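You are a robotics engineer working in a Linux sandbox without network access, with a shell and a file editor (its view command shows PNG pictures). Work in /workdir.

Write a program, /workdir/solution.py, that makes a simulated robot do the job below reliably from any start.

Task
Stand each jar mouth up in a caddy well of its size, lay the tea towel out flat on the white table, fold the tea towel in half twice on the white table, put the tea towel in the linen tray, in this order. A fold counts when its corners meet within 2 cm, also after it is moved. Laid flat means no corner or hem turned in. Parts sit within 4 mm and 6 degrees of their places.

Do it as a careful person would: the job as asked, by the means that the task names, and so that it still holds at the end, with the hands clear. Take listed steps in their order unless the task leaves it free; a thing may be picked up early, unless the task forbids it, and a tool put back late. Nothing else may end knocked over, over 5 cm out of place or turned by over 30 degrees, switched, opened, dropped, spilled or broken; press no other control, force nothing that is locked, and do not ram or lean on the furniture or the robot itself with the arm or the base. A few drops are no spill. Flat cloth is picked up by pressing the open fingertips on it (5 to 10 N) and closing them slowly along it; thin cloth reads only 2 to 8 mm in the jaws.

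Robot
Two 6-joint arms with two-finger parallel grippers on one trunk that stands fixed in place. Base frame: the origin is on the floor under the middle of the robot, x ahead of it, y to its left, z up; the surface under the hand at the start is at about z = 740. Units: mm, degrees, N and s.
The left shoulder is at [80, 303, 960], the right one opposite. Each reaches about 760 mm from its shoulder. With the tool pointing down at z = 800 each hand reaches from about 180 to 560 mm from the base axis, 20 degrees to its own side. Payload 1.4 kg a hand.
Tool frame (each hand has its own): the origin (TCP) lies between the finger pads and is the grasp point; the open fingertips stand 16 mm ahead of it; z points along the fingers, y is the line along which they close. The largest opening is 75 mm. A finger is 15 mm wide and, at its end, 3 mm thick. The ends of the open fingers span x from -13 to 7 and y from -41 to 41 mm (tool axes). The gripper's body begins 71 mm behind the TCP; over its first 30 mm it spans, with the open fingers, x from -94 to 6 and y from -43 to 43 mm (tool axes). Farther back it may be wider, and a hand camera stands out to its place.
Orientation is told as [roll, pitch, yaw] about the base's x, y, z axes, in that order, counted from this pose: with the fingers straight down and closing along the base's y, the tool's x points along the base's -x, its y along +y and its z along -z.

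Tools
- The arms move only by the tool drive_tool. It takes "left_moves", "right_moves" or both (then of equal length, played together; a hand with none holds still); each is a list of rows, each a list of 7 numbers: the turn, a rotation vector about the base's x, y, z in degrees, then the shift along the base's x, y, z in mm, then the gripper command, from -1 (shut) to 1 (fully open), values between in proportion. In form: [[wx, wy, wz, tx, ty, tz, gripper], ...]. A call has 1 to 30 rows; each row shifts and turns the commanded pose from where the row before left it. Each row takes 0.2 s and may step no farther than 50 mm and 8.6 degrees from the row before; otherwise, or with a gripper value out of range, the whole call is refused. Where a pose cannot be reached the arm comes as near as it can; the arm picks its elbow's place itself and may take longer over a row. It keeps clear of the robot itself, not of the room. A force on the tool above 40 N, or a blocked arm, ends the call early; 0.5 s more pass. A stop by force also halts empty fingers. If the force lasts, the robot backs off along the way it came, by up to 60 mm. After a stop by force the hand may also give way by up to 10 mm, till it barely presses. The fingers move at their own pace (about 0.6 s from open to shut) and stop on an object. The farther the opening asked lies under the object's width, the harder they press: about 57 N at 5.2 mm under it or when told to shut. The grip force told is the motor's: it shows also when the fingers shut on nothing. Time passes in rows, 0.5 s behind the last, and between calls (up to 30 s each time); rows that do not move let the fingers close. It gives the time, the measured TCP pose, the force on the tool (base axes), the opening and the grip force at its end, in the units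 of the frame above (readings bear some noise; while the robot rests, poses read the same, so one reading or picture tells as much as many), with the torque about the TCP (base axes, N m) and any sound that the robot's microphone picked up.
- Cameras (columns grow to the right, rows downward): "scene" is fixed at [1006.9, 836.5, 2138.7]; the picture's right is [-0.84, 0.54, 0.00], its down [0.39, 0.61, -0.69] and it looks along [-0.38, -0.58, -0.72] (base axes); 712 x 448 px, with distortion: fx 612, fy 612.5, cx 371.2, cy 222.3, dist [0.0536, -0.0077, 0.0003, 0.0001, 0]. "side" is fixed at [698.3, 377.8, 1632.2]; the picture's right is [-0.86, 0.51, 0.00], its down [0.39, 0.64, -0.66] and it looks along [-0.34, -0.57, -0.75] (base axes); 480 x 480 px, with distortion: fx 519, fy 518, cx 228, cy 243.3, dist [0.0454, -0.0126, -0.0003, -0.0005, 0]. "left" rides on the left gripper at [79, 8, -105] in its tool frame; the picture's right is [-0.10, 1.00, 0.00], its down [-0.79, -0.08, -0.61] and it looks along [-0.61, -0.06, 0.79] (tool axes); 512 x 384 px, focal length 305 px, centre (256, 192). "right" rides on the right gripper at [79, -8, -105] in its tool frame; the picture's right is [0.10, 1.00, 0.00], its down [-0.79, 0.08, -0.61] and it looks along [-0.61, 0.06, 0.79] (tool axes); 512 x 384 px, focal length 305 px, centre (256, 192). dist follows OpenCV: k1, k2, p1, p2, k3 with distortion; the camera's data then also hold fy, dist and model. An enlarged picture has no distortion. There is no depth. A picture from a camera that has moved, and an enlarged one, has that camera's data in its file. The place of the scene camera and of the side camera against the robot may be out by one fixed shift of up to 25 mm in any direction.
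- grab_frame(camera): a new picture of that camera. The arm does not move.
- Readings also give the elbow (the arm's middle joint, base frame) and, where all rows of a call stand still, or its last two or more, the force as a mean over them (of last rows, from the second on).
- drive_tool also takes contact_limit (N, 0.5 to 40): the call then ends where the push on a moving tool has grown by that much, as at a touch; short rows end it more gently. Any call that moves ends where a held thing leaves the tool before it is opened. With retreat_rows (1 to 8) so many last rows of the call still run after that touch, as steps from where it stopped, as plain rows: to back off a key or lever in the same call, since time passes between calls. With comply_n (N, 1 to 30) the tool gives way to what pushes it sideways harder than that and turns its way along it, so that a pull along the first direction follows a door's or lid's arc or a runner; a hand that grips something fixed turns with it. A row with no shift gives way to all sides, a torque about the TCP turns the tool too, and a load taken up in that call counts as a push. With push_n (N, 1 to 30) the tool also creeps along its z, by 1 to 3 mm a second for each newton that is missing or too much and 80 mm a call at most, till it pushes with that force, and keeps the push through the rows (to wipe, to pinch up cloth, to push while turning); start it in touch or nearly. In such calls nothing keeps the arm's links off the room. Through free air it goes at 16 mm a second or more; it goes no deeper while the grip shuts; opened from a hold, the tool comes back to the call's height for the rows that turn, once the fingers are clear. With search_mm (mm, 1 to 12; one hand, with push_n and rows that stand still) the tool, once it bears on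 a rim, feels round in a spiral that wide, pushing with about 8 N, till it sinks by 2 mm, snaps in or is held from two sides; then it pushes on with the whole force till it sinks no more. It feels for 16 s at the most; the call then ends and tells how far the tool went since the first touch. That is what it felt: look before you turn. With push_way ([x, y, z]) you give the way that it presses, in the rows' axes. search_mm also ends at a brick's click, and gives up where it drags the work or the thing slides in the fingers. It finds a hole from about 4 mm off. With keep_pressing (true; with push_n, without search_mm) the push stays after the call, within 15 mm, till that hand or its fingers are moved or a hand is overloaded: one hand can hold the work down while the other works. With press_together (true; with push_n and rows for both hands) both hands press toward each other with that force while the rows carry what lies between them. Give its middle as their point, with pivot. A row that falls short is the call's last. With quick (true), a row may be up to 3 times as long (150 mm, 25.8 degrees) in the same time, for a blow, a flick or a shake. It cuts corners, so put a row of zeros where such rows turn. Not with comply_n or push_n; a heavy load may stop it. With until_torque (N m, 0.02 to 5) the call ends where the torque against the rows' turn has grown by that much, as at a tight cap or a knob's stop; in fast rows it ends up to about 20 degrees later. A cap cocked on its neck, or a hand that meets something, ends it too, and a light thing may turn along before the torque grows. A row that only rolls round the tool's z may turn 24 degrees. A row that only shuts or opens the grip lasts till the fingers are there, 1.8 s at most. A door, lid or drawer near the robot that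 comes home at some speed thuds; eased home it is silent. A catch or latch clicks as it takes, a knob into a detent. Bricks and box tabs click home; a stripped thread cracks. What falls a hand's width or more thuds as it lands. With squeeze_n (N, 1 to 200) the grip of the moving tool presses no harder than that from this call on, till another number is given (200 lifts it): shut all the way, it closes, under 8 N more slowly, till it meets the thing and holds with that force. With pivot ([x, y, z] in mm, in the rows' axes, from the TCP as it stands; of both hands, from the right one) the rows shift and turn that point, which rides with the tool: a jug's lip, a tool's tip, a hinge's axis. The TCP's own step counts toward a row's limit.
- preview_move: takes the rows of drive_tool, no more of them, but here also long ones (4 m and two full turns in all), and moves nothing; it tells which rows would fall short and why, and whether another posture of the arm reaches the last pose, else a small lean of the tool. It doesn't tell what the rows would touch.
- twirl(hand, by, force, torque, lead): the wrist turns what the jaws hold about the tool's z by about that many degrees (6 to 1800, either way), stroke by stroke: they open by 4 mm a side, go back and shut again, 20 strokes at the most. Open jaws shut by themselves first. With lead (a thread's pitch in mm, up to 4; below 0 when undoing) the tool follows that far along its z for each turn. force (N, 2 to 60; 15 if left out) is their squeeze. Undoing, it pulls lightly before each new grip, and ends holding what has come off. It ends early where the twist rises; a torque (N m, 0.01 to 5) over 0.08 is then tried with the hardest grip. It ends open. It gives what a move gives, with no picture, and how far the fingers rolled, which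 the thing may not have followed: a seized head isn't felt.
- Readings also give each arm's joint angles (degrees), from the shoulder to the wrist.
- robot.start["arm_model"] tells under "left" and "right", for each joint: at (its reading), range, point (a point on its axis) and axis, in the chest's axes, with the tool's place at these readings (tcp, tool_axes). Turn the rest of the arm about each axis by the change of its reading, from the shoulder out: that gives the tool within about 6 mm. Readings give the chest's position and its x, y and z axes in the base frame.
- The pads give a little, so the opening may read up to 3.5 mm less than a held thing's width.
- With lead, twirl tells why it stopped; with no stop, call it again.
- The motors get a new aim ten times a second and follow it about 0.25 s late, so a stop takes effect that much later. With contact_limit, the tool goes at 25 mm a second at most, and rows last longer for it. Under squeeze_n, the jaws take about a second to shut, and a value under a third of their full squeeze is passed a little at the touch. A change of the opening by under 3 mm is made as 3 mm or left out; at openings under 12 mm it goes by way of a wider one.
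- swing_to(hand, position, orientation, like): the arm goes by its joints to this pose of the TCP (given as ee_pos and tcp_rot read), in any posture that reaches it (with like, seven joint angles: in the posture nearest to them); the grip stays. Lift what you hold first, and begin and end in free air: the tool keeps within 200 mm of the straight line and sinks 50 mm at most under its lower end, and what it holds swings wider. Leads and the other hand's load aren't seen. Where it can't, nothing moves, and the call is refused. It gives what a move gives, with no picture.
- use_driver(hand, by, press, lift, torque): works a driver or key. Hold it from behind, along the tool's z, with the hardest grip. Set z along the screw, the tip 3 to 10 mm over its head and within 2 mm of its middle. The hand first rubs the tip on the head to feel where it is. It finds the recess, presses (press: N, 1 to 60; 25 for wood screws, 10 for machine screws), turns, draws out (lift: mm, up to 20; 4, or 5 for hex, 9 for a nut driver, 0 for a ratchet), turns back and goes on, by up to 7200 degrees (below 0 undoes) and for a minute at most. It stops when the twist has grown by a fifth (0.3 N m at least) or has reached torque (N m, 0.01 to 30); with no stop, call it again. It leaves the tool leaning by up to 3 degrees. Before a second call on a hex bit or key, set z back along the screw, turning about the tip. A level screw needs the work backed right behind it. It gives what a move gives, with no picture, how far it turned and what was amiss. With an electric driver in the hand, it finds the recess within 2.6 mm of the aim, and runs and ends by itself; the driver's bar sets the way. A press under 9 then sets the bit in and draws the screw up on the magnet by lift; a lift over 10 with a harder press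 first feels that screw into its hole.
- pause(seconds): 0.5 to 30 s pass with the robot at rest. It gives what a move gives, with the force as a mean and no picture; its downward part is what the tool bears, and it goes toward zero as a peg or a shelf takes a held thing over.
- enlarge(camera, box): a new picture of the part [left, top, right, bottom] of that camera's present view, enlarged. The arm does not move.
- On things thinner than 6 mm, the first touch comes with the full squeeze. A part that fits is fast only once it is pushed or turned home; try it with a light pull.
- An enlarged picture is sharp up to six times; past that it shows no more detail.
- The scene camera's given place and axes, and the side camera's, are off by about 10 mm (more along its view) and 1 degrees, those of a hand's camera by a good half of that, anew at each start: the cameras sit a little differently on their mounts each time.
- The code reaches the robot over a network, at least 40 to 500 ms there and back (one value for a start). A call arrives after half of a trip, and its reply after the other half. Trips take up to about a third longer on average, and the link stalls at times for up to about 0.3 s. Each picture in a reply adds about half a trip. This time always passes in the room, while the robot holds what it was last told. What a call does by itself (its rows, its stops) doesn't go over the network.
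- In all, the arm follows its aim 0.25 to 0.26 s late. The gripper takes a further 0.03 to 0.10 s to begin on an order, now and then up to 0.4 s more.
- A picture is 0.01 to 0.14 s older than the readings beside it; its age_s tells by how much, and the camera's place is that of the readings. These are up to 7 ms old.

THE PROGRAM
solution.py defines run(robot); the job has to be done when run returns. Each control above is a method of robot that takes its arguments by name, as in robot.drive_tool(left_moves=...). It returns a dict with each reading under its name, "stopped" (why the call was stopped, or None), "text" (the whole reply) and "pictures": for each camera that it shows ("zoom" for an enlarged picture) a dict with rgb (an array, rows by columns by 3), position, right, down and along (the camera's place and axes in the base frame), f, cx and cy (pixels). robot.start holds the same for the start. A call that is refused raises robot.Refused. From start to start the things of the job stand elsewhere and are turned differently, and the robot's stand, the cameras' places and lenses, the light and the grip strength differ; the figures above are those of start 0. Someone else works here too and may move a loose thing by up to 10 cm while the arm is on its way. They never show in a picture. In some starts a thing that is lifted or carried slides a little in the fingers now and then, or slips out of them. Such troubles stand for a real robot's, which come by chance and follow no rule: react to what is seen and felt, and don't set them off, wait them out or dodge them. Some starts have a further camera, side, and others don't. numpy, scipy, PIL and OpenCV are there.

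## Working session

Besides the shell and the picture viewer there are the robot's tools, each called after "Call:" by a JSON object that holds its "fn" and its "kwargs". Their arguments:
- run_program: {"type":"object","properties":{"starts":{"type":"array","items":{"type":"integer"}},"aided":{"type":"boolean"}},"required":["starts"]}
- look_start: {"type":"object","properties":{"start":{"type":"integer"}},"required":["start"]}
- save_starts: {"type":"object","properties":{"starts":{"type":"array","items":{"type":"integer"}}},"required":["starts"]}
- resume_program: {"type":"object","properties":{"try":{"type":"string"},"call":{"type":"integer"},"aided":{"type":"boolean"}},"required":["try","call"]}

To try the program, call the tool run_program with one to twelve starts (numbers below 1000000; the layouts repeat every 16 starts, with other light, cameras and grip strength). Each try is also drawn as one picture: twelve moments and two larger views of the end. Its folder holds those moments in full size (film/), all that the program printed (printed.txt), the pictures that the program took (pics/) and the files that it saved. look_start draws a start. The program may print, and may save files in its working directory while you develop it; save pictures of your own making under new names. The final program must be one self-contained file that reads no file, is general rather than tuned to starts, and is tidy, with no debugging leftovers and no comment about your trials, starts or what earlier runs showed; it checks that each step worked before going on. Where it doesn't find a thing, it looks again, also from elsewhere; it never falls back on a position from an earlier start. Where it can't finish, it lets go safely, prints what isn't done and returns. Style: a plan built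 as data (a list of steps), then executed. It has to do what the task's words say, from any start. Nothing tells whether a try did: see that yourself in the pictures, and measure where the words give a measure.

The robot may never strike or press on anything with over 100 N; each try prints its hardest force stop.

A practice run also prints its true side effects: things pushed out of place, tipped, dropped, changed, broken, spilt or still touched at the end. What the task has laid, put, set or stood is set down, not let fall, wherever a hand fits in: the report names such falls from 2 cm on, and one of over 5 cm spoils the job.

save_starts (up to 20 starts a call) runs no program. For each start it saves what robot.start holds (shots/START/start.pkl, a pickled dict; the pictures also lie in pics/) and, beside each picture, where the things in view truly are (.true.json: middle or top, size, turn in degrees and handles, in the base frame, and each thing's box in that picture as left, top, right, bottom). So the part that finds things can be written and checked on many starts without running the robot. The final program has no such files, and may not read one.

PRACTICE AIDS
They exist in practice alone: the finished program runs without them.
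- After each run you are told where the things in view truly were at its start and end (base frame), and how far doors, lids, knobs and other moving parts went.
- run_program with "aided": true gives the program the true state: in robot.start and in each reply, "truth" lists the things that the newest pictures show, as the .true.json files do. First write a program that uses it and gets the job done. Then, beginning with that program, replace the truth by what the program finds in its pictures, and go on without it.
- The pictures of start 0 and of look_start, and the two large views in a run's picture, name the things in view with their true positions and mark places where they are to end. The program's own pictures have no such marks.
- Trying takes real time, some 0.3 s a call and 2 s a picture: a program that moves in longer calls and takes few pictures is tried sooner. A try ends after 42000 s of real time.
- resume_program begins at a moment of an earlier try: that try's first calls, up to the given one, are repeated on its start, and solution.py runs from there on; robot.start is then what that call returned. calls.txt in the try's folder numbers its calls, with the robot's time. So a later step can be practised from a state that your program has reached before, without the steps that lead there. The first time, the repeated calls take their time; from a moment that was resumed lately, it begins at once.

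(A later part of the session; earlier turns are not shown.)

```bash
cd /workdir; cat > /tmp/e.py <<'E'
import sys; sys.path.insert(0,'/workdir/dev'); from ed import *
F='74_towel_steps.py'
sub(F,('best_haul(station, ways(station, moved), enough=2)','best_haul(station, sorted(ways(station, moved))[:8], enough=2)'),
('return 12 * (wrap(onward','return 8 * (wrap(onward'),
('sorted(options, key=lambda option: option.cost)[:40]','sorted(options)[:40]'))
sub('72_towel_haul.py',('''    make: Callable = Haul

''','''    make: Callable = Haul

    def __lt__(self, other):
        return self.cost < other.cost

'''),('sorted(options, key=lambda option: option.cost):','sorted(options):'))
sub('/workdir/dev/kit3.py',('''        save(st,tw.tag); return r
    trace('see_towel',seen)''','''        save(st,tw.tag)
        if tw.raggedness<25 and CLOSE_UPS:
            for q in tw.corners:
                for a in st.arms:
                    cam=st.cameras[a.name]
                    if cam.clear_of_fingers(q[None],a.camera(a.joints[None]),10).all(): st.look(cam,surroundings(q,55))
        return r
    trace('see_towel',seen)'''),('FILM=[]','FILM=[]; CLOSE_UPS=True'),
("if filming and not isinstance(h,Slide):","if filming and not isinstance(h,Slide) and (filming!='folds' or h.pulls[h.arms[0]].kind.strictness>3):"))
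E
python3 /tmp/e.py; cat > dev/x_full.py <<'E'
TIME_CAP=6600
class Enough(Exception): pass
def instrument(robot,st):
    if robot.truth: trace_jars(robot,st)
    watch_work(st,'folds')
    old=TowelWork.haul
    def haul(self,choices):
        if time.time()-SPY.t0>TIME_CAP: raise Enough()
        return old(self,choices)
    TowelWork.haul=haul
    trace('better_places',lambda r,*a:[(round(c),m[:2].round(),round(bearing(ax[:,0])/DEG)) for c,m,ax in r] or ...)
    trace('has_moved',lambda r,*a:r or ...,Towel)
    if robot.truth:
        plain,vetoed=FLAT.fits,[]
        def fits(tw):
            if not plain(tw): return False
            if tw.tag in vetoed: return False
            c=towel_truth(st,SPY)
            if len(vetoed)<2 and (norm(tw.corners[:,None,:2]-c[:,:2]).min(0).max()>16 or c[:,2].max()>754) and not hasattr(st,'flat_done'):
                vetoed.append(tw.tag); say('VETO flat'); return False
            st.flat_done=True; return True
        FLAT.fits=fits
def experiment(robot):
    plain=make_plan
    def traced_plan(st):
        instrument(robot,st); plan=plain(st)
        for k,step in enumerate(plan):
            def action(f=step.action,step=step,k=k):
                say('STEP',step.aim)
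                try: f()
                except Trouble as e: say('STEP FAILED',e); raise
                except Enough: raise
                except Exception: print(traceback.format_exc()); raise
                save(st,'step%d'%k)
            step.action=action
        return plan
    globals()['make_plan']=traced_plan
    lenient()
    try: real_run(robot)
    except Enough: say('ENOUGH')
E
cat dev/fake.py; cat dev/x_r.py | head -30; grep -n "def clear_of_fingers" -A12 src/30_view.py
```

```text
"""Smoke test: a kinematic stand-in robot that draws only the caddy."""
import sys,os,runpy,pickle,numpy as np,cv2
sys.path.insert(0,'/workdir/dev'); import sol,truth,t14
from scipy.spatial.transform import Rotation
class R:
    class Refused(Exception): pass
    def __init__(s,n):
        s.start=pickle.load(open(f'/workdir/shots/{n}/start.pkl','rb')); s.start['truth']=truth.things(n); s.r={k:v for k,v in s.start.items() if k!='pictures'}
        s.arms={h:sol.Arm(h,s.r) for h in('left','right')}; s.pose={h:a.forward(a.read) for h,a in s.arms.items()}
        if len(sys.argv)>2: s.pose={a.name:a.forward(a.aim) for a in pickle.load(open('/workdir/'+sys.argv[2],'rb'))[0].arms}
        s.room=t14.fake_station(n).room; s.r['text']=''
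        c=s.start['truth'][0]; s.cad=sol.Landmark.caddy([*c['centre'][:2],np.radians(c['yaw']+90)])
    def drive_tool(s,**k):
        for h in s.arms:
            p,R_=s.pose[h]
            for row in k.get(h+'_moves',[]):
                assert np.linalg.norm(row[:3])<=8.6 and np.linalg.norm(row[3:6])<=50,row
                p=p+row[3:6]; R_=sol.from_rotvec(np.radians(row[:3]))@R_; s.r[h+'_width']=(row[6]+1)*37.5; s.r['time']+=.2
            s.r[h+'_width']=max(s.r[h+'_width'],3.2)
            for j in s.room.jars:
                if abs(s.r[h+'_width']-(2*j.kind.radius-14))<.1: s.r[h+'_width']=2*j.kind.radius-1
            s.pose[h]=p,R_; s.r[h+'_ee_pos']=p; s.r[h+'_tcp_rot']=Rotation.from_matrix(R_@np.diag([-1,1,-1])).as_euler('xyz',degrees=True)
        return dict(s.r)
    def enlarge(s,camera,box=None):
        P=dict(s.start['pictures'][camera]); H,W=P['rgb'].shape[:2]; P.pop('dist',0)
        if camera in s.arms:
            p,R_=s.pose[camera]; a,b=sol.CAMERA_MOUNT[camera]; P['position']=p+R_@a; P['right'],P['down'],P['along']=(R_@b).T
        if box:
            z=min(W/(box[2]-box[0]),H/(box[3]-box[1])); P['f']*=z; P['cx']=W/2+(P['cx']-(box[0]+box[2])/2)*z; P['cy']=H/2+(P['cy']-(box[1]+box[3])/2)*z
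        im=np.full((H,W,3),120,np.uint8)
        def poly(X,c):
            d=(X-P['position'])@np.array([P['right'],P['down'],P['along']]).T
            if d[:,2].min()>10: cv2.fillPoly(im,[((d[:,:2]/d[:,2:]*P['f']+[P['cx']-.5,P['cy']-.5])*16).astype(np.int32)],c,cv2.LINE_AA,4)
        def line(X,c,w):
            d=(X-P['position'])@np.array([P['right'],P['down'],P['along']]).T
            if d[:,2].min()>10: cv2.polylines(im,[((d[:,:2]/d[:,2:]*P['f']+[P['cx']-.5,P['cy']-.5])*16).astype(np.int32)],True,c,max(1,int(w*P['f']/d[:,2].mean())),cv2.LINE_AA,4)
        for u in np.linspace(-465,465,7)[:-1]:
            for v in np.linspace(-290,290,5)[:-1]: poly(s.room.table.to_room(np.array([[u,v,740],[u+155,v,740],[u+155,v+145,740],[u,v+145,740]])),(210,210,210))
        line(s.room.tray.corners-[0,0,10],(60,60,60),12)
        TW=sol.Landmark([*(s.room.table.middle[:2]-[80,-60]),1.6],np.array([150.,190]),741,[]); poly(TW.corners,(80,105,140))
        for u in np.arange(-150,170,48):
            line(TW.to_room(np.array([[u*.8,-190,741],[u*.8,190,741.]])),(200,200,200),6); line(TW.to_room(np.array([[-150,u,741],[150,u,741.]])),(200,200,200),6)
        poly(s.cad.corners,(210,160,90))
        for j in s.room.jars:
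            for z,r in j.kind.rings: line(j.foot+sol.at_height(r*sol.heading(np.arange(0,6.28,.2)),z),(90,90,90),.7)
        for X in s.cad.outlines[0].points.reshape(4,-1,3): poly(s.cad.to_room(X),(90,70,40))
        P['rgb']=im; return {'pictures':{('zoom' if box else camera):P},'stopped':None}
    grab_frame=enlarge
    def swing_to(s,**k): return dict(s.r)
    pause=swing_to
os.makedirs('/tmp/fake_start'+sys.argv[1],exist_ok=True); os.chdir('/tmp/fake_start'+sys.argv[1])
G=runpy.run_path('/workdir/solution.py'); G['FRICTION_LAG'][:]=1e-6; G['FRICTION_PER_LOAD'][:]=0; G['SAG_PER_LOAD'][:]=0; G['GEAR_PLAY'][:]=0; g=G['run'].__globals__; mj=g['measure_jar']; g['measure_jar']=lambda v,k,f,a,*sp:(mj(v,k,f,a,*sp) and f,a,.5); mc=g['measure_caddy']; g['measure_caddy']=lambda *a:(mc(*a)[0],.5); g['Towel'].has_moved=lambda *a:False; G['run'](R(int(sys.argv[1])))
def experiment(robot):
    st=take_over(robot,'/workdir/runs/026_start1/t325.pk'); watch_work(st,False); lenient()
    w=TowelWork(st); w.closed_side=np.array([0,1.,0]); st.room.towel=np.array([[450.,0]])+square_steps(150,50)[:,:2]
    def shots(l): c=towel_truth(st,SPY); film(st,surroundings(w.towel.middle,125),['scene','side'],l); film(st,surroundings(c.mean(0),45),['scene'],l)
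    w.haul([doublings(st,w.towel,w.closed_side)]); shots('folded'); w.stow(); shots('stowed')
48:    def clear_of_fingers(self, points, pose, margin=15):
49-        """Which points a hand's camera shows past its own fingers."""
50-        column, row = np.moveaxis(self.pixels(points, pose), -1, 0)
51-        beside = abs(column - self.centre[0])
52-        lowest = 150 + np.where(beside < 55, 120, np.maximum(beside - 110, 0))
53-        return (beside < self.centre[0] - margin) & (row > margin) & (row < lowest)
54-
55-
56-class View:
57-    """An undistorted picture with the pose of its camera and the places of the arms in it."""
58-
59-    def __init__(self, camera, picture, arms):
60-        self.camera, self.rgb = camera, np.asarray(picture["rgb"], np.uint8)
```

```bash
cd /workdir; cat > dev/x_smoke.py <<'E'
exec(open('/workdir/dev/x_full.py').read())
def experiment(robot):
    st=take_over(robot,'/workdir/runs/026_start1/t325.pk'); robot.known['tea towel']=pickle.load(open('/workdir/runs/026_start1/t325.pk','rb'))[1]['tea towel']; instrument(robot,st); lenient()
    w=TowelWork(st); st.room.towel=np.array([[450.,0]])+square_steps(150,50)[:,:2]
    say(FLAT.fits(w.towel)); w.haul(spreads(st,w.towel,w.held)); w.haul([tip_spreads(st,w.towel,np.array(w.towel.tips()[:2]),TIP_PINCH)])
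    w.haul_in_place(halvings,np.array([1.,0,0]),halving_cost,0)
    w.towel.corners=at_height([[400,-100],[400+310,-100],[710,90],[400,90]],740.)-[90,0,0]; w.haul_in_place(doublings,np.array([0,-1.,0]),doubling_cost,0)
    w.towel.corners=at_height([[400,-100],[555,-100],[555,90],[400,90]],740.); w.haul_in_place(towings,np.array([0,-1.,0]),towing_cost,0)
E
python3 build.py x_smoke.py; timeout 560 python3 dev/fake.py 1 runs/026_start1/t325.pk; cut -c1-220 /tmp/fake_start1/out.txt | tail -50
```

```text
3273 lines
[8 9s r1 c2] SAVED t008 after call 8
[14 9s r1 c2] see_towel ('t008', 'area 0.62 seen 1.00 rag 12', 'sides', array([234., 321., 227., 321.]), 'true', [149, 194, 144, 116, 76, 291], array([ 5., 15., 59.,  1.]), 'err', array([116., 162.,  85.,  67.]), 0.24)
[14 9s r1 c2] False
[14 9s r5 c6] HAUL Haul CORNER c9.6 gap84 turn90 r [318 -48]>[ 680 -138] l [568 -48]>[680 126]
[68 540s r6 c7] pinch ([[-86, -91, 399], [-150, -63, 288]], [('r', 3.2, 0), ('l', 3.2, 0)], [[498, -9, 5], [476, -156, 15], [518, -58, 59], [550, 125, 1]], [149, 194, 144, 116, 76, 291])
[80 662s r6 c7] carry ([[-370, -152, -4], [-241, 64, 127]], [('r', 3.2, 0), ('l', 3.2, 0)], [[498, -9, 5], [476, -156, 15], [518, -58, 59], [550, 125, 1]], [149, 194, 144, 116, 76, 291])
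[83 687s r6 c7] done [[498, -9, 5], [476, -156, 15], [518, -58, 59], [550, 125, 1]] [149, 194, 144, 116, 76, 291]  
[90 704s r7 c8] SAVED t090 after call 90
[96 704s r7 c8] see_towel ('t090', 'area 0.71 seen 1.00 rag 23', 'sides', array([250., 360., 245., 334.]), 'true', [149, 194, 144, 116, 76, 291], array([ 5., 15., 59.,  1.]), 'err', array([159., 191., 127.,  77.]), 0.24)
[96 704s r13 c13] HAUL Haul TIP c3.9 gap43 turn9 r [323 -36]>[ 676 -135] l [320 129]>[601 291]
[133 1011s r14 c14] pinch ([[-109, -42, 389], [59, -147, 405]], [('r', 3.2, 0), ('l', 3.2, 0)], [[498, -9, 5], [476, -156, 15], [518, -58, 59], [550, 125, 1]], [149, 194, 144, 116, 76, 291])
[147 1158s r14 c14] carry ([[-491, -238, 26], [-98, -44, 173]], [('r', 3.2, 0), ('l', 3.2, 0)], [[498, -9, 5], [476, -156, 15], [518, -58, 59], [550, 125, 1]], [149, 194, 144, 116, 76, 291])
[151 1187s r14 c14] done [[498, -9, 5], [476, -156, 15], [518, -58, 59], [550, 125, 1]] [149, 194, 144, 116, 76, 291]  
[159 1202s r15 c15] SAVED t159 after call 159
[164 1202s r15 c15] see_towel ('t159', 'area 0.52 seen 1.00 rag 10', 'sides', array([208., 308., 204., 302.]), 'true', [149, 194, 144, 116, 76, 291], array([ 5., 15., 59.,  1.]), 'err', array([118., 145.,  79.,  30.]), 0
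[164 1202s r24 c24] HAUL Haul MIDDLE c1.6 gap40 turn-4 r [436 -64]>[ 523 -101] l [426 105]>[523  88]
[172 1225s r24 c24] sight ('right', array([-15.,  -8.]), 'true corners', [[119.0, 20.0], [136.0, 70.0]])
[173 1225s r24 c25] sight ('left', array([0., 0.]), 'true corners', [[76.0, 6.0], [136.0, 136.0]])
[222 1731s r25 c25] pinch ([[-96, -15, 274], [-69, -86, 312]], [('r', 3.2, 0), ('l', 3.2, 0)], [[498, -9, 5], [476, -156, 15], [518, -58, 59], [550, 125, 1]], [149, 194, 144, 116, 76, 291])
[231 1820s r25 c25] carry ([[-51, 14, 156], [-119, 22, 128]], [('r', 3.2, 0), ('l', 3.2, 0)], [[498, -9, 5], [476, -156, 15], [518, -58, 59], [550, 125, 1]], [149, 194, 144, 116, 76, 291])
[237 1868s r25 c25] done [[498, -9, 5], [476, -156, 15], [518, -58, 59], [550, 125, 1]] [149, 194, 144, 116, 76, 291]  
[244 1880s r26 c26] SAVED t244 after call 244
[249 1880s r26 c26] see_towel ('t244', 'area 0.57 seen 1.00 rag 17', 'sides', array([181., 366., 210., 353.]), 'true', [149, 194, 144, 116, 76, 291], array([ 5., 15., 59.,  1.]), 'err', array([153., 211., 132.,  93.]), 0
[249 1880s r33 c33] HAUL Doubling HOOK c19.3 gap51 turn-1 l [464  62]>[581  85] r [451 -58]>[563 -56]
[253 1892s r33 c33] sight ('left', array([0., 0.]), 'true corners', [[190.0, 99.0], [242.0, -35.0]])
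[253 1892s r33 c33] HAUL Hooking HOOK c8.6 gap21 turn-59 l [377 142]>[464  62] r [322  38]>[324  54]
[256 1907s r34 c33] haul TROUBLE the right arm has no clear way
[256 1907s r34 c33] haul TROUBLE the right arm has no clear way
[266 1925s r35 c35] SAVED t266 after call 266
[266 1925s r35 c35] see_towel ('t266', 'area 0.22 seen 1.00 rag 97', 'sides', array([230., 208., 230., 208.]), 'true', [149, 194, 144, 116, 76, 291], array([ 5., 15., 59.,  1.]), 'err', array([ 46., 103.,  27.,  87.]), 0
[266 1925s r36 c36] HAUL Haul TOWING c3.8 gap999 turn-0 r [477 -69]>[ 448 -427]
[296 2027s r37 c37] pinch ([[-111, -26, 375]], [('r', 3.2, 0)], [[498, -9, 5], [476, -156, 15], [518, -58, 59], [550, 125, 1]], [149, 194, 144, 116, 76, 291])
[299 2040s r37 c37] carry ([[-93, 109, 80]], [('r', 3.2, 0)], [[498, -9, 5], [476, -156, 15], [518, -58, 59], [550, 125, 1]], [149, 194, 144, 116, 76, 291])
[302 2046s r37 c37] done [[498, -9, 5], [476, -156, 15], [518, -58, 59], [550, 125, 1]] [149, 194, 144, 116, 76, 291]  
[302 2046s r37 c37] END maxrss 322
```

```bash
cd /workdir/dev; cat > t68.py <<'E'
from t62 import *
st=setup('026_start1/t325.pk')
def put(a,q): a.sense[:]=0; a.read=a.to_read(q,a.sense); a.read+=q-a.joints
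for m,f in (([465,-5],-90),([485,-40],-95),([440,10],-85),([465,20],90),([455,40],-80)):
    h=best_haul(st,doublings(st,T(m,f*DEG,95,155)),2)
    if not h: print(m,f,None); continue
    hook,helper=h.arms; k=h.hooking; out=[]
    for sw in (55,90,20):
        for a in st.arms: put(a,FOLDED+[sw*a.side*DEG,0,0,0,0,0]); a.opening=a.width=75
        try:
            for a,hh in ((hook,h),(hook,k),(helper,k)):
                a.opening=hh.pulls[a].kind.opening; out.append(len(st.route(a,hh.paths[a][0]))); put(a,hh.paths[a][0]); a.width=a.opening
            put(hook,k.paths[hook][36]); hook.width=hook.opening=3; put(helper,k.paths[helper][-1]); helper.opening=72; out.append(len(st.route(helper,h.paths[helper][0])))
        except Trouble as e: out.append(str(e))
    print(m,f,show_haul(h),show_haul(k),out)
E
python3 t68.py
```

```text
[465, -5] -90 Doubling HOOK c19.3 gap51 turn-1 l [464  62]>[581  85] r [451 -58]>[563 -56] Hooking HOOK c8.6 gap21 turn-59 l [377 142]>[464  62] r [322  38]>[324  54] [39, 15, 51, 25, 46, 15, 65, 25, 39, 15, 48, 25]
[485, -40] -95 Doubling HOOK c19.3 gap50 turn4 l [489  26]>[581  85] r [466 -91]>[563 -56] Hooking HOOK c8.6 gap21 turn-59 l [410 114]>[489  26] r [347  15]>[350  30] [43, 17, 53, 23, 47, 17, 67, 23, 43, 17, 44, 23]
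[440, 10] -85 Doubling HOOK c24.8 gap51 turn-6 l [433  76]>[581  85] r [430 -44]>[563 -56] Hooking HOOK c14.1 gap21 turn-59 l [340 148]>[433  76] r [294  40]>[295  56] [35, 19, 49, 24, 45, 19, 63, 24, 35, 19, 46, 24]
[465, 20] 90 Doubling HOOK c19.1 gap51 turn1 r [464 -47]>[582 -76] l [451  73]>[564  65] Hooking HOOK c7.8 gap27 turn59 r [ 377 -127]>[464 -47] l [322 -23]>[324 -39] [39, 15, 50, 24, 46, 15, 64, 24, 39, 15, 48, 24]
[455, 40] -80 Doubling HOOK c25.1 gap51 turn-11 l [442 105]>[581  85] r [450 -14]>[563 -56] Hooking HOOK c14.4 gap17 turn-59 l [343 169]>[442 105] r [307  57]>[306  73] [35, 14, 47, 47, 43, 14, 61, 47, 35, 14, 40, 47]
```

```bash
cd /workdir; python3 build.py x_full.py
```

```text
3305 lines
```

Call:
{"fn": "run_program", "kwargs": {"starts": [32,33,34,35,36,37,38,39,40,43,45,47], "aided": true}}

```text
start 32: the program ran to its end; ended at 663 s after 296 calls; force stops 0; side effects: none; picture: runs/076_start32/film.png
truly, at the start (base frame, mm): jar caddy middle [533.0, -22.0, 757.0], turned -138.0 degrees; small washed jar middle [554.0, -207.0, 773.0], turned -109.0 degrees; small washed jar middle [418.0, -56.0, 773.0], turned -148.0 degrees; large washed jar middle [567.0, -358.0, 787.0], turned -147.0 degrees; large washed jar middle [333.0, -165.0, 787.0], turned -139.0 degrees; tea towel middle [337.0, -373.0, 763.0], its own corners [[355.0, -356.0, 741.0], [214.0, -416.0, 763.0], [297.0, -378.0, 802.0], [461.0, -342.0, 741.0]], 23% lying open; white table top [323.0, -373.0, 740.0], turned 45.0 degrees; tray top [26.0, -528.0, 744.0], turned -135.0 degrees; linen tray middle [26.0, -528.0, 752.0], turned -135.0 degrees
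truly, at the end (base frame, mm): jar caddy middle [583.0, 7.0, 757.0], turned -150.0 degrees; small washed jar middle [528.0, 100.0, 783.0], turned -80.0 degrees; small washed jar middle [559.0, 48.0, 783.0], turned -148.0 degrees; large washed jar middle [634.0, -79.0, 797.0], turned -125.0 degrees; large washed jar middle [595.0, -13.0, 797.0], turned -122.0 degrees; tea towel middle [562.0, -59.0, 770.0], its own corners [[539.0, 64.0, 791.0], [709.0, -201.0, 744.0], [553.0, -75.0, 741.0], [424.0, 45.0, 741.0]], 22% lying open; white table top [323.0, -373.0, 740.0], turned 45.0 degrees; tray top [26.0, -528.0, 744.0], turned -135.0 degrees; linen tray middle [26.0, -528.0, 752.0], turned -135.0 degrees

start 33: the program ran to its end; ended at 826 s after 394 calls; force stops 0; side effects: none; picture: runs/076_start33/film.png
truly, at the start (base frame, mm): jar caddy middle [564.0, 397.0, 757.0], turned -108.0 degrees; small washed jar middle [315.0, 358.0, 773.0], turned 122.0 degrees; small washed jar middle [332.0, 94.0, 773.0], turned -70.0 degrees; large washed jar middle [498.0, 188.0, 787.0], turned 0.0 degrees; large washed jar middle [415.0, 138.0, 787.0], turned -31.0 degrees; tea towel middle [500.0, -30.0, 761.0], its own corners [[495.0, -18.0, 745.0], [471.0, -165.0, 755.0], [515.0, -67.0, 799.0], [549.0, 115.0, 741.0]], 24% lying open; white table top [542.0, -35.0, 740.0], turned 90.0 degrees; tray top [442.0, -355.0, 744.0], turned -90.0 degrees; linen tray middle [442.0, -355.0, 752.0], turned -90.0 degrees
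truly, at the end (base frame, mm): jar caddy middle [557.0, 396.0, 757.0], turned -107.0 degrees; small washed jar middle [511.0, 410.0, 783.0], turned 53.0 degrees; small washed jar middle [451.0, 428.0, 783.0], turned -6.0 degrees; large washed jar middle [579.0, 388.0, 797.0], turned 9.0 degrees; large washed jar middle [655.0, 367.0, 797.0], turned -7.0 degrees; tea towel middle [440.0, -358.0, 750.0], its own corners [[374.0, -261.0, 763.0], [394.0, -294.0, 749.0], [353.0, -275.0, 745.0], [377.0, -259.0, 745.0]], 25% lying open; white table top [542.0, -35.0, 740.0], turned 90.0 degrees; tray top [442.0, -355.0, 744.0], turned -90.0 degrees; linen tray middle [442.0, -355.0, 752.0], turned -90.0 degrees

start 34: the program ran to its end; ended at 748 s after 394 calls; force stops 0; side effects: none; picture: runs/076_start34/film.png
truly, at the start (base frame, mm): jar caddy middle [389.0, 342.0, 757.0], turned 92.0 degrees; small washed jar middle [615.0, 170.0, 773.0], turned -111.0 degrees; small washed jar middle [284.0, 156.0, 773.0], turned 18.0 degrees; large washed jar middle [715.0, 222.0, 787.0], turned -6.0 degrees; large washed jar middle [373.0, 167.0, 787.0], turned 144.0 degrees; tea towel middle [504.0, -32.0, 761.0], its own corners [[509.0, 8.0, 741.0], [428.0, -138.0, 760.0], [465.0, -55.0, 798.0], [590.0, 75.0, 741.0]], 24% lying open; white table top [492.0, -35.0, 740.0], turned 90.0 degrees; tray top [392.0, -355.0, 744.0], turned -90.0 degrees; linen tray middle [392.0, -355.0, 752.0], turned -90.0 degrees
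truly, at the end (base frame, mm): jar caddy middle [386.0, 343.0, 757.0], turned 93.0 degrees; small washed jar middle [495.0, 348.0, 783.0], turned -92.0 degrees; small washed jar middle [434.0, 346.0, 783.0], turned 92.0 degrees; large washed jar middle [364.0, 342.0, 797.0], turned 41.0 degrees; large washed jar middle [285.0, 339.0, 797.0], turned 168.0 degrees; tea towel middle [380.0, -374.0, 752.0], its own corners [[301.0, -296.0, 756.0], [299.0, -295.0, 745.0], [323.0, -265.0, 746.0], [336.0, -260.0, 745.0]], 26% lying open; white table top [492.0, -35.0, 740.0], turned 90.0 degrees; tray top [392.0, -355.0, 744.0], turned -90.0 degrees; linen tray middle [392.0, -355.0, 752.0], turned -90.0 degrees

start 35: the program ran to its end; ended at 1626 s after 692 calls; force stops 0; side effects: none; picture: runs/076_start35/film.png
truly, at the start (base frame, mm): jar caddy middle [454.0, 357.0, 757.0], turned 86.0 degrees; small washed jar middle [707.0, 264.0, 773.0], turned -151.0 degrees; small washed jar middle [464.0, 206.0, 773.0], turned -142.0 degrees; large washed jar middle [567.0, 248.0, 787.0], turned -90.0 degrees; large washed jar middle [391.0, 79.0, 787.0], turned -74.0 degrees; tea towel middle [543.0, -68.0, 764.0], its own corners [[541.0, -45.0, 741.0], [496.0, -157.0, 764.0], [516.0, -87.0, 823.0], [560.0, 82.0, 741.0]], 22% lying open; white table top [542.0, -35.0, 740.0], turned 90.0 degrees; tray top [442.0, -355.0, 744.0], turned -90.0 degrees; linen tray middle [442.0, -355.0, 752.0], turned -90.0 degrees
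truly, at the end (base frame, mm): jar caddy middle [448.0, 353.0, 757.0], turned 88.0 degrees; small washed jar middle [496.0, 351.0, 783.0], turned -122.0 degrees; small washed jar middle [557.0, 348.0, 783.0], turned -122.0 degrees; large washed jar middle [346.0, 356.0, 797.0], turned -30.0 degrees; large washed jar middle [424.0, 354.0, 797.0], turned -32.0 degrees; tea towel middle [565.0, 20.0, 748.0], its own corners [[446.0, 170.0, 745.0], [392.0, -113.0, 756.0], [683.0, -154.0, 767.0], [721.0, 140.0, 741.0]], 68% lying open; white table top [542.0, -35.0, 740.0], turned 90.0 degrees; tray top [442.0, -355.0, 744.0], turned -90.0 degrees; linen tray middle [442.0, -355.0, 752.0], turned -90.0 degrees

start 36: the program ran to its end; ended at 2808 s after 1137 calls; force stops 0; side effects: none; picture: runs/076_start36/film.png
truly, at the start (base frame, mm): jar caddy middle [452.0, 300.0, 757.0], turned -90.0 degrees; small washed jar middle [565.0, 141.0, 773.0], turned -70.0 degrees; small washed jar middle [347.0, 211.0, 773.0], turned -120.0 degrees; large washed jar middle [668.0, 85.0, 787.0], turned -152.0 degrees; large washed jar middle [395.0, 97.0, 787.0], turned 73.0 degrees; tea towel middle [509.0, -115.0, 758.0], its own corners [[502.0, -95.0, 743.0], [425.0, -222.0, 767.0], [550.0, -180.0, 765.0], [556.0, 28.0, 741.0]], 27% lying open; white table top [542.0, -85.0, 740.0], turned 90.0 degrees; tray top [442.0, -405.0, 744.0], turned -90.0 degrees; linen tray middle [442.0, -405.0, 752.0], turned -90.0 degrees
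truly, at the end (base frame, mm): jar caddy middle [452.0, 301.0, 757.0], turned -90.0 degrees; small washed jar middle [403.0, 301.0, 783.0], turned -51.0 degrees; small washed jar middle [341.0, 300.0, 783.0], turned -70.0 degrees; large washed jar middle [476.0, 302.0, 797.0], turned -131.0 degrees; large washed jar middle [552.0, 302.0, 797.0], turned 106.0 degrees; tea towel middle [383.0, 3.0, 747.0], its own corners [[248.0, 169.0, 740.0], [282.0, -168.0, 741.0], [533.0, -152.0, 741.0], [430.0, 158.0, 744.0]], 72% lying open; white table top [542.0, -85.0, 740.0], turned 90.0 degrees; tray top [442.0, -405.0, 744.0], turned -90.0 degrees; linen tray middle [442.0, -405.0, 752.0], turned -90.0 degrees

start 37: the program ran to its end; ended at 1396 s after 627 calls; force stops 0; side effects: none; picture: runs/076_start37/film.png
truly, at the start (base frame, mm): jar caddy middle [436.0, 262.0, 757.0], turned -91.0 degrees; small washed jar middle [424.0, 127.0, 773.0], turned -80.0 degrees; small washed jar middle [323.0, 125.0, 773.0], turned -49.0 degrees; large washed jar middle [650.0, 43.0, 787.0], turned -61.0 degrees; large washed jar middle [344.0, 44.0, 787.0], turned -17.0 degrees; tea towel middle [447.0, -171.0, 760.0], its own corners [[466.0, -151.0, 741.0], [368.0, -294.0, 755.0], [400.0, -192.0, 792.0], [543.0, -88.0, 741.0]], 24% lying open; white table top [492.0, -135.0, 740.0], turned 90.0 degrees; tray top [392.0, -455.0, 744.0], turned -90.0 degrees; linen tray middle [392.0, -455.0, 752.0], turned -90.0 degrees
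truly, at the end (base frame, mm): jar caddy middle [435.0, 270.0, 757.0], turned -93.0 degrees; small washed jar middle [324.0, 276.0, 783.0], turned -88.0 degrees; small washed jar middle [386.0, 272.0, 783.0], turned -21.0 degrees; large washed jar middle [536.0, 265.0, 797.0], turned -76.0 degrees; large washed jar middle [457.0, 270.0, 797.0], turned 17.0 degrees; tea towel middle [381.0, -471.0, 753.0], its own corners [[289.0, -383.0, 753.0], [334.0, -367.0, 753.0], [294.0, -425.0, 747.0], [321.0, -417.0, 758.0]], 25% lying open; white table top [492.0, -135.0, 740.0], turned 90.0 degrees; tray top [392.0, -455.0, 744.0], turned -90.0 degrees; linen tray middle [392.0, -455.0, 752.0], turned -90.0 degrees

start 38: the program ran to its end; ended at 1379 s after 646 calls; force stops 0; side effects: none; picture: runs/076_start38/film.png
truly, at the start (base frame, mm): jar caddy middle [455.0, 346.0, 757.0], turned 117.0 degrees; small washed jar middle [626.0, 186.0, 773.0], turned -54.0 degrees; small washed jar middle [253.0, 321.0, 773.0], turned -150.0 degrees; large washed jar middle [604.0, 61.0, 787.0], turned -59.0 degrees; large washed jar middle [440.0, 172.0, 787.0], turned -38.0 degrees; tea towel middle [485.0, -101.0, 760.0], its own corners [[476.0, -88.0, 741.0], [487.0, -232.0, 765.0], [465.0, -139.0, 780.0], [490.0, 55.0, 741.0]], 24% lying open; white table top [492.0, -85.0, 740.0], turned 90.0 degrees; tray top [392.0, -405.0, 744.0], turned -90.0 degrees; linen tray middle [392.0, -405.0, 752.0], turned -90.0 degrees
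truly, at the end (base frame, mm): jar caddy middle [457.0, 334.0, 757.0], turned 120.0 degrees; small washed jar middle [553.0, 389.0, 783.0], turned -30.0 degrees; small washed jar middle [498.0, 357.0, 783.0], turned 111.0 degrees; large washed jar middle [436.0, 323.0, 797.0], turned -38.0 degrees; large washed jar middle [368.0, 285.0, 797.0], turned 3.0 degrees; tea towel middle [399.0, -392.0, 754.0], its own corners [[311.0, -330.0, 747.0], [337.0, -336.0, 755.0], [409.0, -285.0, 799.0], [407.0, -290.0, 801.0]], 27% lying open; white table top [492.0, -85.0, 740.0], turned 90.0 degrees; tray top [392.0, -405.0, 744.0], turned -90.0 degrees; linen tray middle [392.0, -405.0, 752.0], turned -90.0 degrees

start 39: the program ran to its end; ended at 1942 s after 884 calls; force stops 2, the hardest at 46 N; side effects: none; picture: runs/076_start39/film.png
truly, at the start (base frame, mm): jar caddy middle [360.0, 380.0, 757.0], turned -68.0 degrees; small washed jar middle [442.0, 229.0, 773.0], turned 63.0 degrees; small washed jar middle [265.0, 150.0, 773.0], turned -115.0 degrees; large washed jar middle [555.0, 117.0, 787.0], turned -155.0 degrees; large washed jar middle [334.0, 50.0, 787.0], turned 82.0 degrees; tea towel middle [494.0, -107.0, 763.0], its own corners [[516.0, -93.0, 741.0], [402.0, -201.0, 763.0], [466.0, -108.0, 798.0], [593.0, -44.0, 741.0]], 23% lying open; tray top [392.0, -405.0, 744.0], turned -90.0 degrees; linen tray middle [392.0, -405.0, 752.0], turned -90.0 degrees
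truly, at the end (base frame, mm): jar caddy middle [303.0, 483.0, 757.0], turned -26.0 degrees; small washed jar middle [283.0, 439.0, 783.0], turned 164.0 degrees; small washed jar middle [257.0, 384.0, 783.0], turned -38.0 degrees; large washed jar middle [313.0, 503.0, 797.0], turned -78.0 degrees; large washed jar middle [348.0, 574.0, 797.0], turned -166.0 degrees; tea towel middle [370.0, -21.0, 744.0], its own corners [[530.0, 156.0, 741.0], [527.0, -121.0, 741.0], [235.0, -94.0, 743.0], [247.0, 156.0, 751.0]], 78% lying open; white table top [492.0, -85.0, 740.0], turned 90.0 degrees; tray top [392.0, -405.0, 744.0], turned -90.0 degrees; linen tray middle [392.0, -405.0, 752.0], turned -90.0 degrees

start 40: the program ran to its end; ended at 2618 s after 1105 calls; force stops 0; side effects: none; picture: runs/076_start40/film.png
truly, at the start (base frame, mm): jar caddy middle [425.0, 351.0, 757.0], turned -107.0 degrees; small washed jar middle [497.0, 137.0, 773.0], turned -172.0 degrees; small washed jar middle [637.0, 159.0, 773.0], turned 138.0 degrees; large washed jar middle [287.0, 123.0, 787.0], turned -147.0 degrees; large washed jar middle [386.0, 136.0, 787.0], turned 37.0 degrees; tea towel middle [384.0, -96.0, 760.0], its own corners [[383.0, -91.0, 741.0], [334.0, -211.0, 765.0], [375.0, -130.0, 787.0], [427.0, 15.0, 743.0]], 25% lying open; white table top [492.0, -85.0, 740.0], turned 90.0 degrees; tray top [392.0, -405.0, 744.0], turned -90.0 degrees; linen tray middle [392.0, -405.0, 752.0], turned -90.0 degrees
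truly, at the end (base frame, mm): jar caddy middle [424.0, 350.0, 757.0], turned -105.0 degrees; small washed jar middle [378.0, 362.0, 783.0], turned -147.0 degrees; small washed jar middle [317.0, 379.0, 783.0], turned -149.0 degrees; large washed jar middle [446.0, 346.0, 797.0], turned -150.0 degrees; large washed jar middle [521.0, 324.0, 797.0], turned 69.0 degrees; tea towel middle [431.0, 0.0, 742.0], its own corners [[559.0, 213.0, 741.0], [575.0, -136.0, 750.0], [300.0, -209.0, 742.0], [259.0, 156.0, 742.0]], 97% lying open; white table top [492.0, -85.0, 740.0], turned 90.0 degrees; tray top [392.0, -405.0, 744.0], turned -90.0 degrees; linen tray middle [392.0, -405.0, 752.0], turned -90.0 degrees

start 43: the program ran to its end; ended at 1861 s after 736 calls; force stops 0; side effects: none; picture: runs/076_start43/film.png
truly, at the start (base frame, mm): jar caddy middle [423.0, 720.0, 757.0], turned -101.0 degrees; small washed jar middle [590.0, 592.0, 773.0], turned 44.0 degrees; small washed jar middle [389.0, 367.0, 773.0], turned 124.0 degrees; large washed jar middle [483.0, 574.0, 787.0], turned -19.0 degrees; large washed jar middle [337.0, 562.0, 787.0], turned -5.0 degrees; tea towel middle [476.0, 243.0, 761.0], its own corners [[476.0, 262.0, 741.0], [484.0, 99.0, 770.0], [439.0, 230.0, 796.0], [493.0, 400.0, 742.0]], 25% lying open; white table top [542.0, 265.0, 740.0], turned 90.0 degrees; tray top [442.0, -55.0, 744.0], turned -90.0 degrees; linen tray middle [442.0, -55.0, 752.0], turned -90.0 degrees
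truly, at the end (base frame, mm): jar caddy middle [419.0, 715.0, 757.0], turned -102.0 degrees; small washed jar middle [310.0, 737.0, 783.0], turned 72.0 degrees; small washed jar middle [372.0, 724.0, 783.0], turned 125.0 degrees; large washed jar middle [519.0, 695.0, 797.0], turned -19.0 degrees; large washed jar middle [441.0, 711.0, 797.0], turned -33.0 degrees; tea towel middle [456.0, 298.0, 751.0], its own corners [[397.0, 100.0, 741.0], [518.0, 310.0, 741.0], [538.0, 487.0, 741.0], [429.0, 245.0, 741.0]], 35% lying open; white table top [542.0, 265.0, 740.0], turned 90.0 degrees; tray top [446.0, -48.0, 744.0], turned -90.0 degrees

start 45: the program ran to its end; ended at 598 s after 279 calls; force stops 0; side effects: wj towel is still touched; picture: runs/076_start45/film.png
truly, at the start (base frame, mm): jar caddy middle [608.0, -57.0, 757.0], turned -145.0 degrees; small washed jar middle [547.0, -184.0, 773.0], turned 82.0 degrees; small washed jar middle [411.0, -172.0, 773.0], turned -52.0 degrees; large washed jar middle [427.0, -33.0, 787.0], turned 143.0 degrees; large washed jar middle [275.0, -242.0, 787.0], turned -14.0 degrees; tea towel middle [332.0, -340.0, 761.0], its own corners [[343.0, -320.0, 741.0], [201.0, -398.0, 766.0], [316.0, -359.0, 786.0], [453.0, -282.0, 741.0]], 24% lying open; white table top [358.0, -408.0, 740.0], turned 45.0 degrees; linen tray middle [61.0, -564.0, 752.0], turned -135.0 degrees
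truly, at the end (base frame, mm): jar caddy middle [667.0, 23.0, 757.0], turned -122.0 degrees; small washed jar middle [574.0, 80.0, 783.0], turned 111.0 degrees; small washed jar middle [626.0, 48.0, 783.0], turned -31.0 degrees; large washed jar middle [753.0, -32.0, 797.0], turned 135.0 degrees; large washed jar middle [686.0, 9.0, 797.0], turned 114.0 degrees; tea towel middle [563.0, -106.0, 751.0], its own corners [[384.0, -176.0, 750.0], [522.0, -9.0, 741.0], [655.0, -45.0, 744.0], [558.0, -297.0, 741.0]], 47% lying open; white table top [358.0, -408.0, 740.0], turned 45.0 degrees

start 47: the program ran to its end; ended at 3438 s after 1296 calls; force stops 1, the hardest at 50 N; side effects: none; picture: runs/076_start47/film.png
truly, at the start (base frame, mm): jar caddy middle [320.0, 333.0, 757.0], turned 52.0 degrees; small washed jar middle [307.0, 114.0, 773.0], turned -156.0 degrees; small washed jar middle [216.0, 122.0, 773.0], turned 5.0 degrees; large washed jar middle [560.0, 179.0, 787.0], turned 70.0 degrees; large washed jar middle [233.0, 26.0, 787.0], turned 142.0 degrees; tea towel middle [350.0, -144.0, 759.0], its own corners [[339.0, -132.0, 744.0], [276.0, -260.0, 759.0], [318.0, -159.0, 792.0], [438.0, -34.0, 741.0]], 26% lying open; white table top [392.0, -135.0, 740.0], turned 90.0 degrees; tray top [292.0, -455.0, 744.0], turned -90.0 degrees; linen tray middle [292.0, -455.0, 752.0], turned -90.0 degrees
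truly, at the end (base frame, mm): jar caddy middle [316.0, 335.0, 757.0], turned 51.0 degrees; small washed jar middle [354.0, 305.0, 783.0], turned -111.0 degrees; small washed jar middle [401.0, 267.0, 783.0], turned -55.0 degrees; large washed jar middle [299.0, 349.0, 797.0], turned 77.0 degrees; large washed jar middle [238.0, 399.0, 797.0], turned -157.0 degrees; tea towel middle [453.0, -34.0, 742.0], its own corners [[643.0, 119.0, 742.0], [565.0, -242.0, 751.0], [269.0, -195.0, 741.0], [336.0, 180.0, 741.0]], 98% lying open; white table top [392.0, -135.0, 740.0], turned 90.0 degrees; tray top [301.0, -465.0, 744.0], turned -90.0 degrees
```

```bash
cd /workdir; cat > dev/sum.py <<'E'
import sys,re,glob
for d in sorted(glob.glob('/workdir/runs/%s*'%sys.argv[1])):
    if len(sys.argv)>2 and d.split('start')[-1] not in sys.argv[2:]: continue
    print('==',d.split('/')[-1]); line=''
    for l in open(d+'/out.txt'):
        l=l.replace('array(','').replace('.,',',').replace('.])',']').replace("'",''); l=re.sub(r'[ ,]+',' ',l).replace('[ ','[').strip()
        m=re.match(r'\[(\d+) \d+s r(\d+) c(\d+)\] (.*)',l)
        if not m: continue
        n,r,c,t=m.groups()
        if t.startswith('STEP'): print(line); line=''; print('  ',t[:60],'r'+r,end='')
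        elif t.startswith('HAUL') and 'Hooking' not in t: line+=' > '+' '.join(t.split()[2:4])
        elif t.startswith('haul TROUBLE'): line+=' !!'+t[13:45]
        elif t.startswith('VETO'): line+=' VETO'
        elif t.startswith('see_towel'):
            a=re.search(r'\((t\d+) area (\S+) seen \S+ rag (\d+) sides (\[.*?\]) true (\[.*?\]) (\[.*?\]) err (\[.*?\]) (\S+)\)',t)
            if a:
                print(line); g=a.groups(); line=f'    {g[0]} a{g[1]} r{g[2]} o{g[7]}'+(f' err{g[6]} z{g[5]}' if float(g[7])>.88 else f' gaps{g[4]}' if min(map(int,g[4][1:-1].split()))<45 and int(g[2])<45 else '')
        elif t.startswith(('END','ENOUGH')): print(line); line=''; print('  ',t[:6],'r'+r,'c'+c)
E
python3 dev/sum.py 076 33 34 37 38 35
```

```text
== 076_start33

   STEP find the things on the table r0
   STEP stand the jars in the caddy r97
   STEP lay the tea towel out flat r376
    t176 a0.21 r23 o0.24 > TOP_LAYER c2.9
    t209 a0.51 r161 o0.55 > CORNER c7.3
    t231 a0.98 r9 o0.98 err[13 4 4 3] z[-2 1 1 8]
   STEP fold the tea towel in half r670 > MIDDLE c1.2
    t265 a0.49 r23 o0.51 gaps[24 18 310 300 324 286]
   STEP fold the tea towel in half again r803 > RESTING_TOUCH c3.5
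    t288 a0.48 r17 o0.51 gaps[24 18 312 302 326 289] > HOOK c20.1
    t348 a0.25 r10 o0.26 gaps[40 16 27 47 32 33]
   STEP put the tea towel in the linen tray r1263 > TOWING c4.1
    t383 a0.21 r16 o0.25 gaps[41 29 18 45 31 39]
   STEP take the hands clear r1393
   END ma r1401 c71
== 076_start34

   STEP find the things on the table r0
   STEP stand the jars in the caddy r89
   STEP lay the tea towel out flat r312
    t166 a0.19 r29 o0.24 > TOP_LAYER c3.7
    t192 a0.38 r112 o0.42 > CORNER c7.2
    t227 a1.00 r9 o0.98 err[6 7 2 2] z[5 1 1 2]
   STEP fold the tea towel in half r691 > MIDDLE c1.0
    t261 a0.52 r10 o0.51 gaps[11 9 315 314 317 313]
   STEP fold the tea towel in half again r841 > RESTING_TOUCH c3.9
    t281 a0.48 r8 o0.5 gaps[12 9 308 310 311 308] > HOOK c18.6
    t343 a0.24 r10 o0.27 gaps[39 12 14 20 23 28]
   STEP put the tea towel in the linen tray r1285 > TOWING c3.3
    t384 a0.19 r8 o0.26 gaps[11 14 51 38 39 51]
   STEP take the hands clear r1450
   END ma r1454 c67
== 076_start35

   STEP find the things on the table r0
   STEP stand the jars in the caddy r87
   STEP lay the tea towel out flat r311
    t177 a0.16 r74 o0.22 > TIP c5.4
    t202 a0.30 r97 o0.36 > TIP c6.4
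    t227 a0.23 r87 o0.3 > TIP c6.2
    t251 a0.23 r85 o0.26 > TIP c5.9
    t275 a0.21 r93 o0.25 > TIP c6.0
    t299 a0.15 r69 o0.2 > TIP c7.5
    t326 a0.25 r99 o0.3 > TIP c4.8
    t350 a0.18 r69 o0.25 > TIP c5.8
    t375 a0.19 r17 o0.26 > TOP_LAYER c5.1
    t403 a0.24 r21 o0.3 gaps[275 121 18 210 110 289] > TIP c6.1
    t437 a0.31 r82 o0.38
   STEP FAILED the tea towel does not come to lie flat r2134
   STEP lay the tea towel out flat r2141 > TIP c4.5
    t465 a0.35 r39 o0.38 gaps[357 127 42 246 128 335] > TIP c6.0
    t491 a0.44 r27 o0.47 > TOP_LAYER c7.7
    t514 a0.83 r39 o0.83 > CORNER c4.2
    t537 a0.80 r34 o0.82 > CORNER c7.4
    t562 a0.61 r35 o0.64 > CORNER c4.1
    t585 a0.81 r29 o0.82 > CORNER c7.3
    t610 a0.71 r23 o0.71 > CORNER c4.1
    t637 a0.74 r34 o0.76 > CORNER c7.3
    t659 a0.73 r15 o0.75 > CORNER c4.1
    t688 a0.65 r46 o0.68
   STEP FAILED the tea towel does not come to lie flat r3571
   END ma r3580 c176
== 076_start37

   STEP find the things on the table r0
   STEP stand the jars in the caddy r100
   STEP lay the tea towel out flat r354
    t184 a0.18 r54 o0.24 > TIP c4.9
    t212 a0.56 r144 o0.59 > CORNER c5.0
    t234 a0.83 r35 o0.83 > CORNER c27.4
    t273 a0.77 r28 o0.79 > CORNER c7.4
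    t295 a0.98 r30 o0.97 err[7 36 11 12] z[9 1 5 1] > CORNER c16.1
    t319 a0.88 r25 o0.88 > CORNER c2.2
    t342 a0.99 r20 o0.99 err[9 12 5 20] z[11 1 6 1] > CORNER c10.2
    t369 a0.83 r17 o0.83 > CORNER c2.3
    t395 a1.00 r18 o0.99 err[1 10 0 5] z[10 4 2 1]
   STEP fold the tea towel in half r1629 > RESTING_TOUCH c3.0
    t415 a0.73 r18 o0.76
   STEP FAILED the corners of the first fold do not meet r1725
   STEP lay the tea towel out flat r1735 > CORNER c7.8
    t450 a0.97 r17 o0.97 err[4 7 7 27] z[16 9 2 1]
   STEP fold the tea towel in half r1862 > MIDDLE c1.6
    t482 a0.49 r15 o0.51 gaps[24 30 302 309 331 281]
   STEP fold the tea towel in half again r1999 > RESTING_TOUCH c3.8
    t505 a0.46 r12 o0.48 gaps[23 33 290 298 319 269] > HOOK c23.0
    t571 a0.24 r15 o0.28 gaps[48 26 51 44 26 42]
   STEP put the tea towel in the linen tray r2417 > TOWING c3.2
    t617 a0.20 r18 o0.25 gaps[48 30 47 71 43 52]
   STEP take the hands clear r2644
   END ma r2651 c149
== 076_start38

   STEP find the things on the table r0
   STEP stand the jars in the caddy r105
   STEP lay the tea towel out flat r417
    t211 a0.20 r42 o0.24 > TIP c2.2
    t236 a0.22 r83 o0.28 > TIP c4.1
    t261 a0.87 r17 o0.86 > CORNER c8.1
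    t292 a0.81 r21 o0.84 > CORNER c4.2
    t321 a0.99 r20 o0.99 err[1 10 3 1] z[2 11 1 1] > CORNER c8.2
    t351 a0.85 r36 o0.87 > CORNER c4.2
    t373 a0.99 r15 o0.99 err[11 9 3 7] z[1 1 1 1]
   STEP fold the tea towel in half r1378 > MIDDLE c1.0
    t407 a0.48 r11 o0.5 gaps[9 16 311 309 318 302]
   STEP fold the tea towel in half again r1537 > RESTING_TOUCH c3.8
    t431 a0.47 r15 o0.49 gaps[10 18 308 307 317 298] > HOOK c19.0 !!the fingers do not catch the tow
    t528 a0.45 r13 o0.49 gaps[18 18 292 291 301 283] > HOOK c17.4
    t594 a0.23 r15 o0.28 gaps[27 6 30 21 31 24]
   STEP put the tea towel in the linen tray r2448 > TOWING c3.7
    t636 a0.19 r22 o0.27 gaps[28 6 117 99 120 96]
   STEP take the hands clear r2657
   END ma r2664 c118
```

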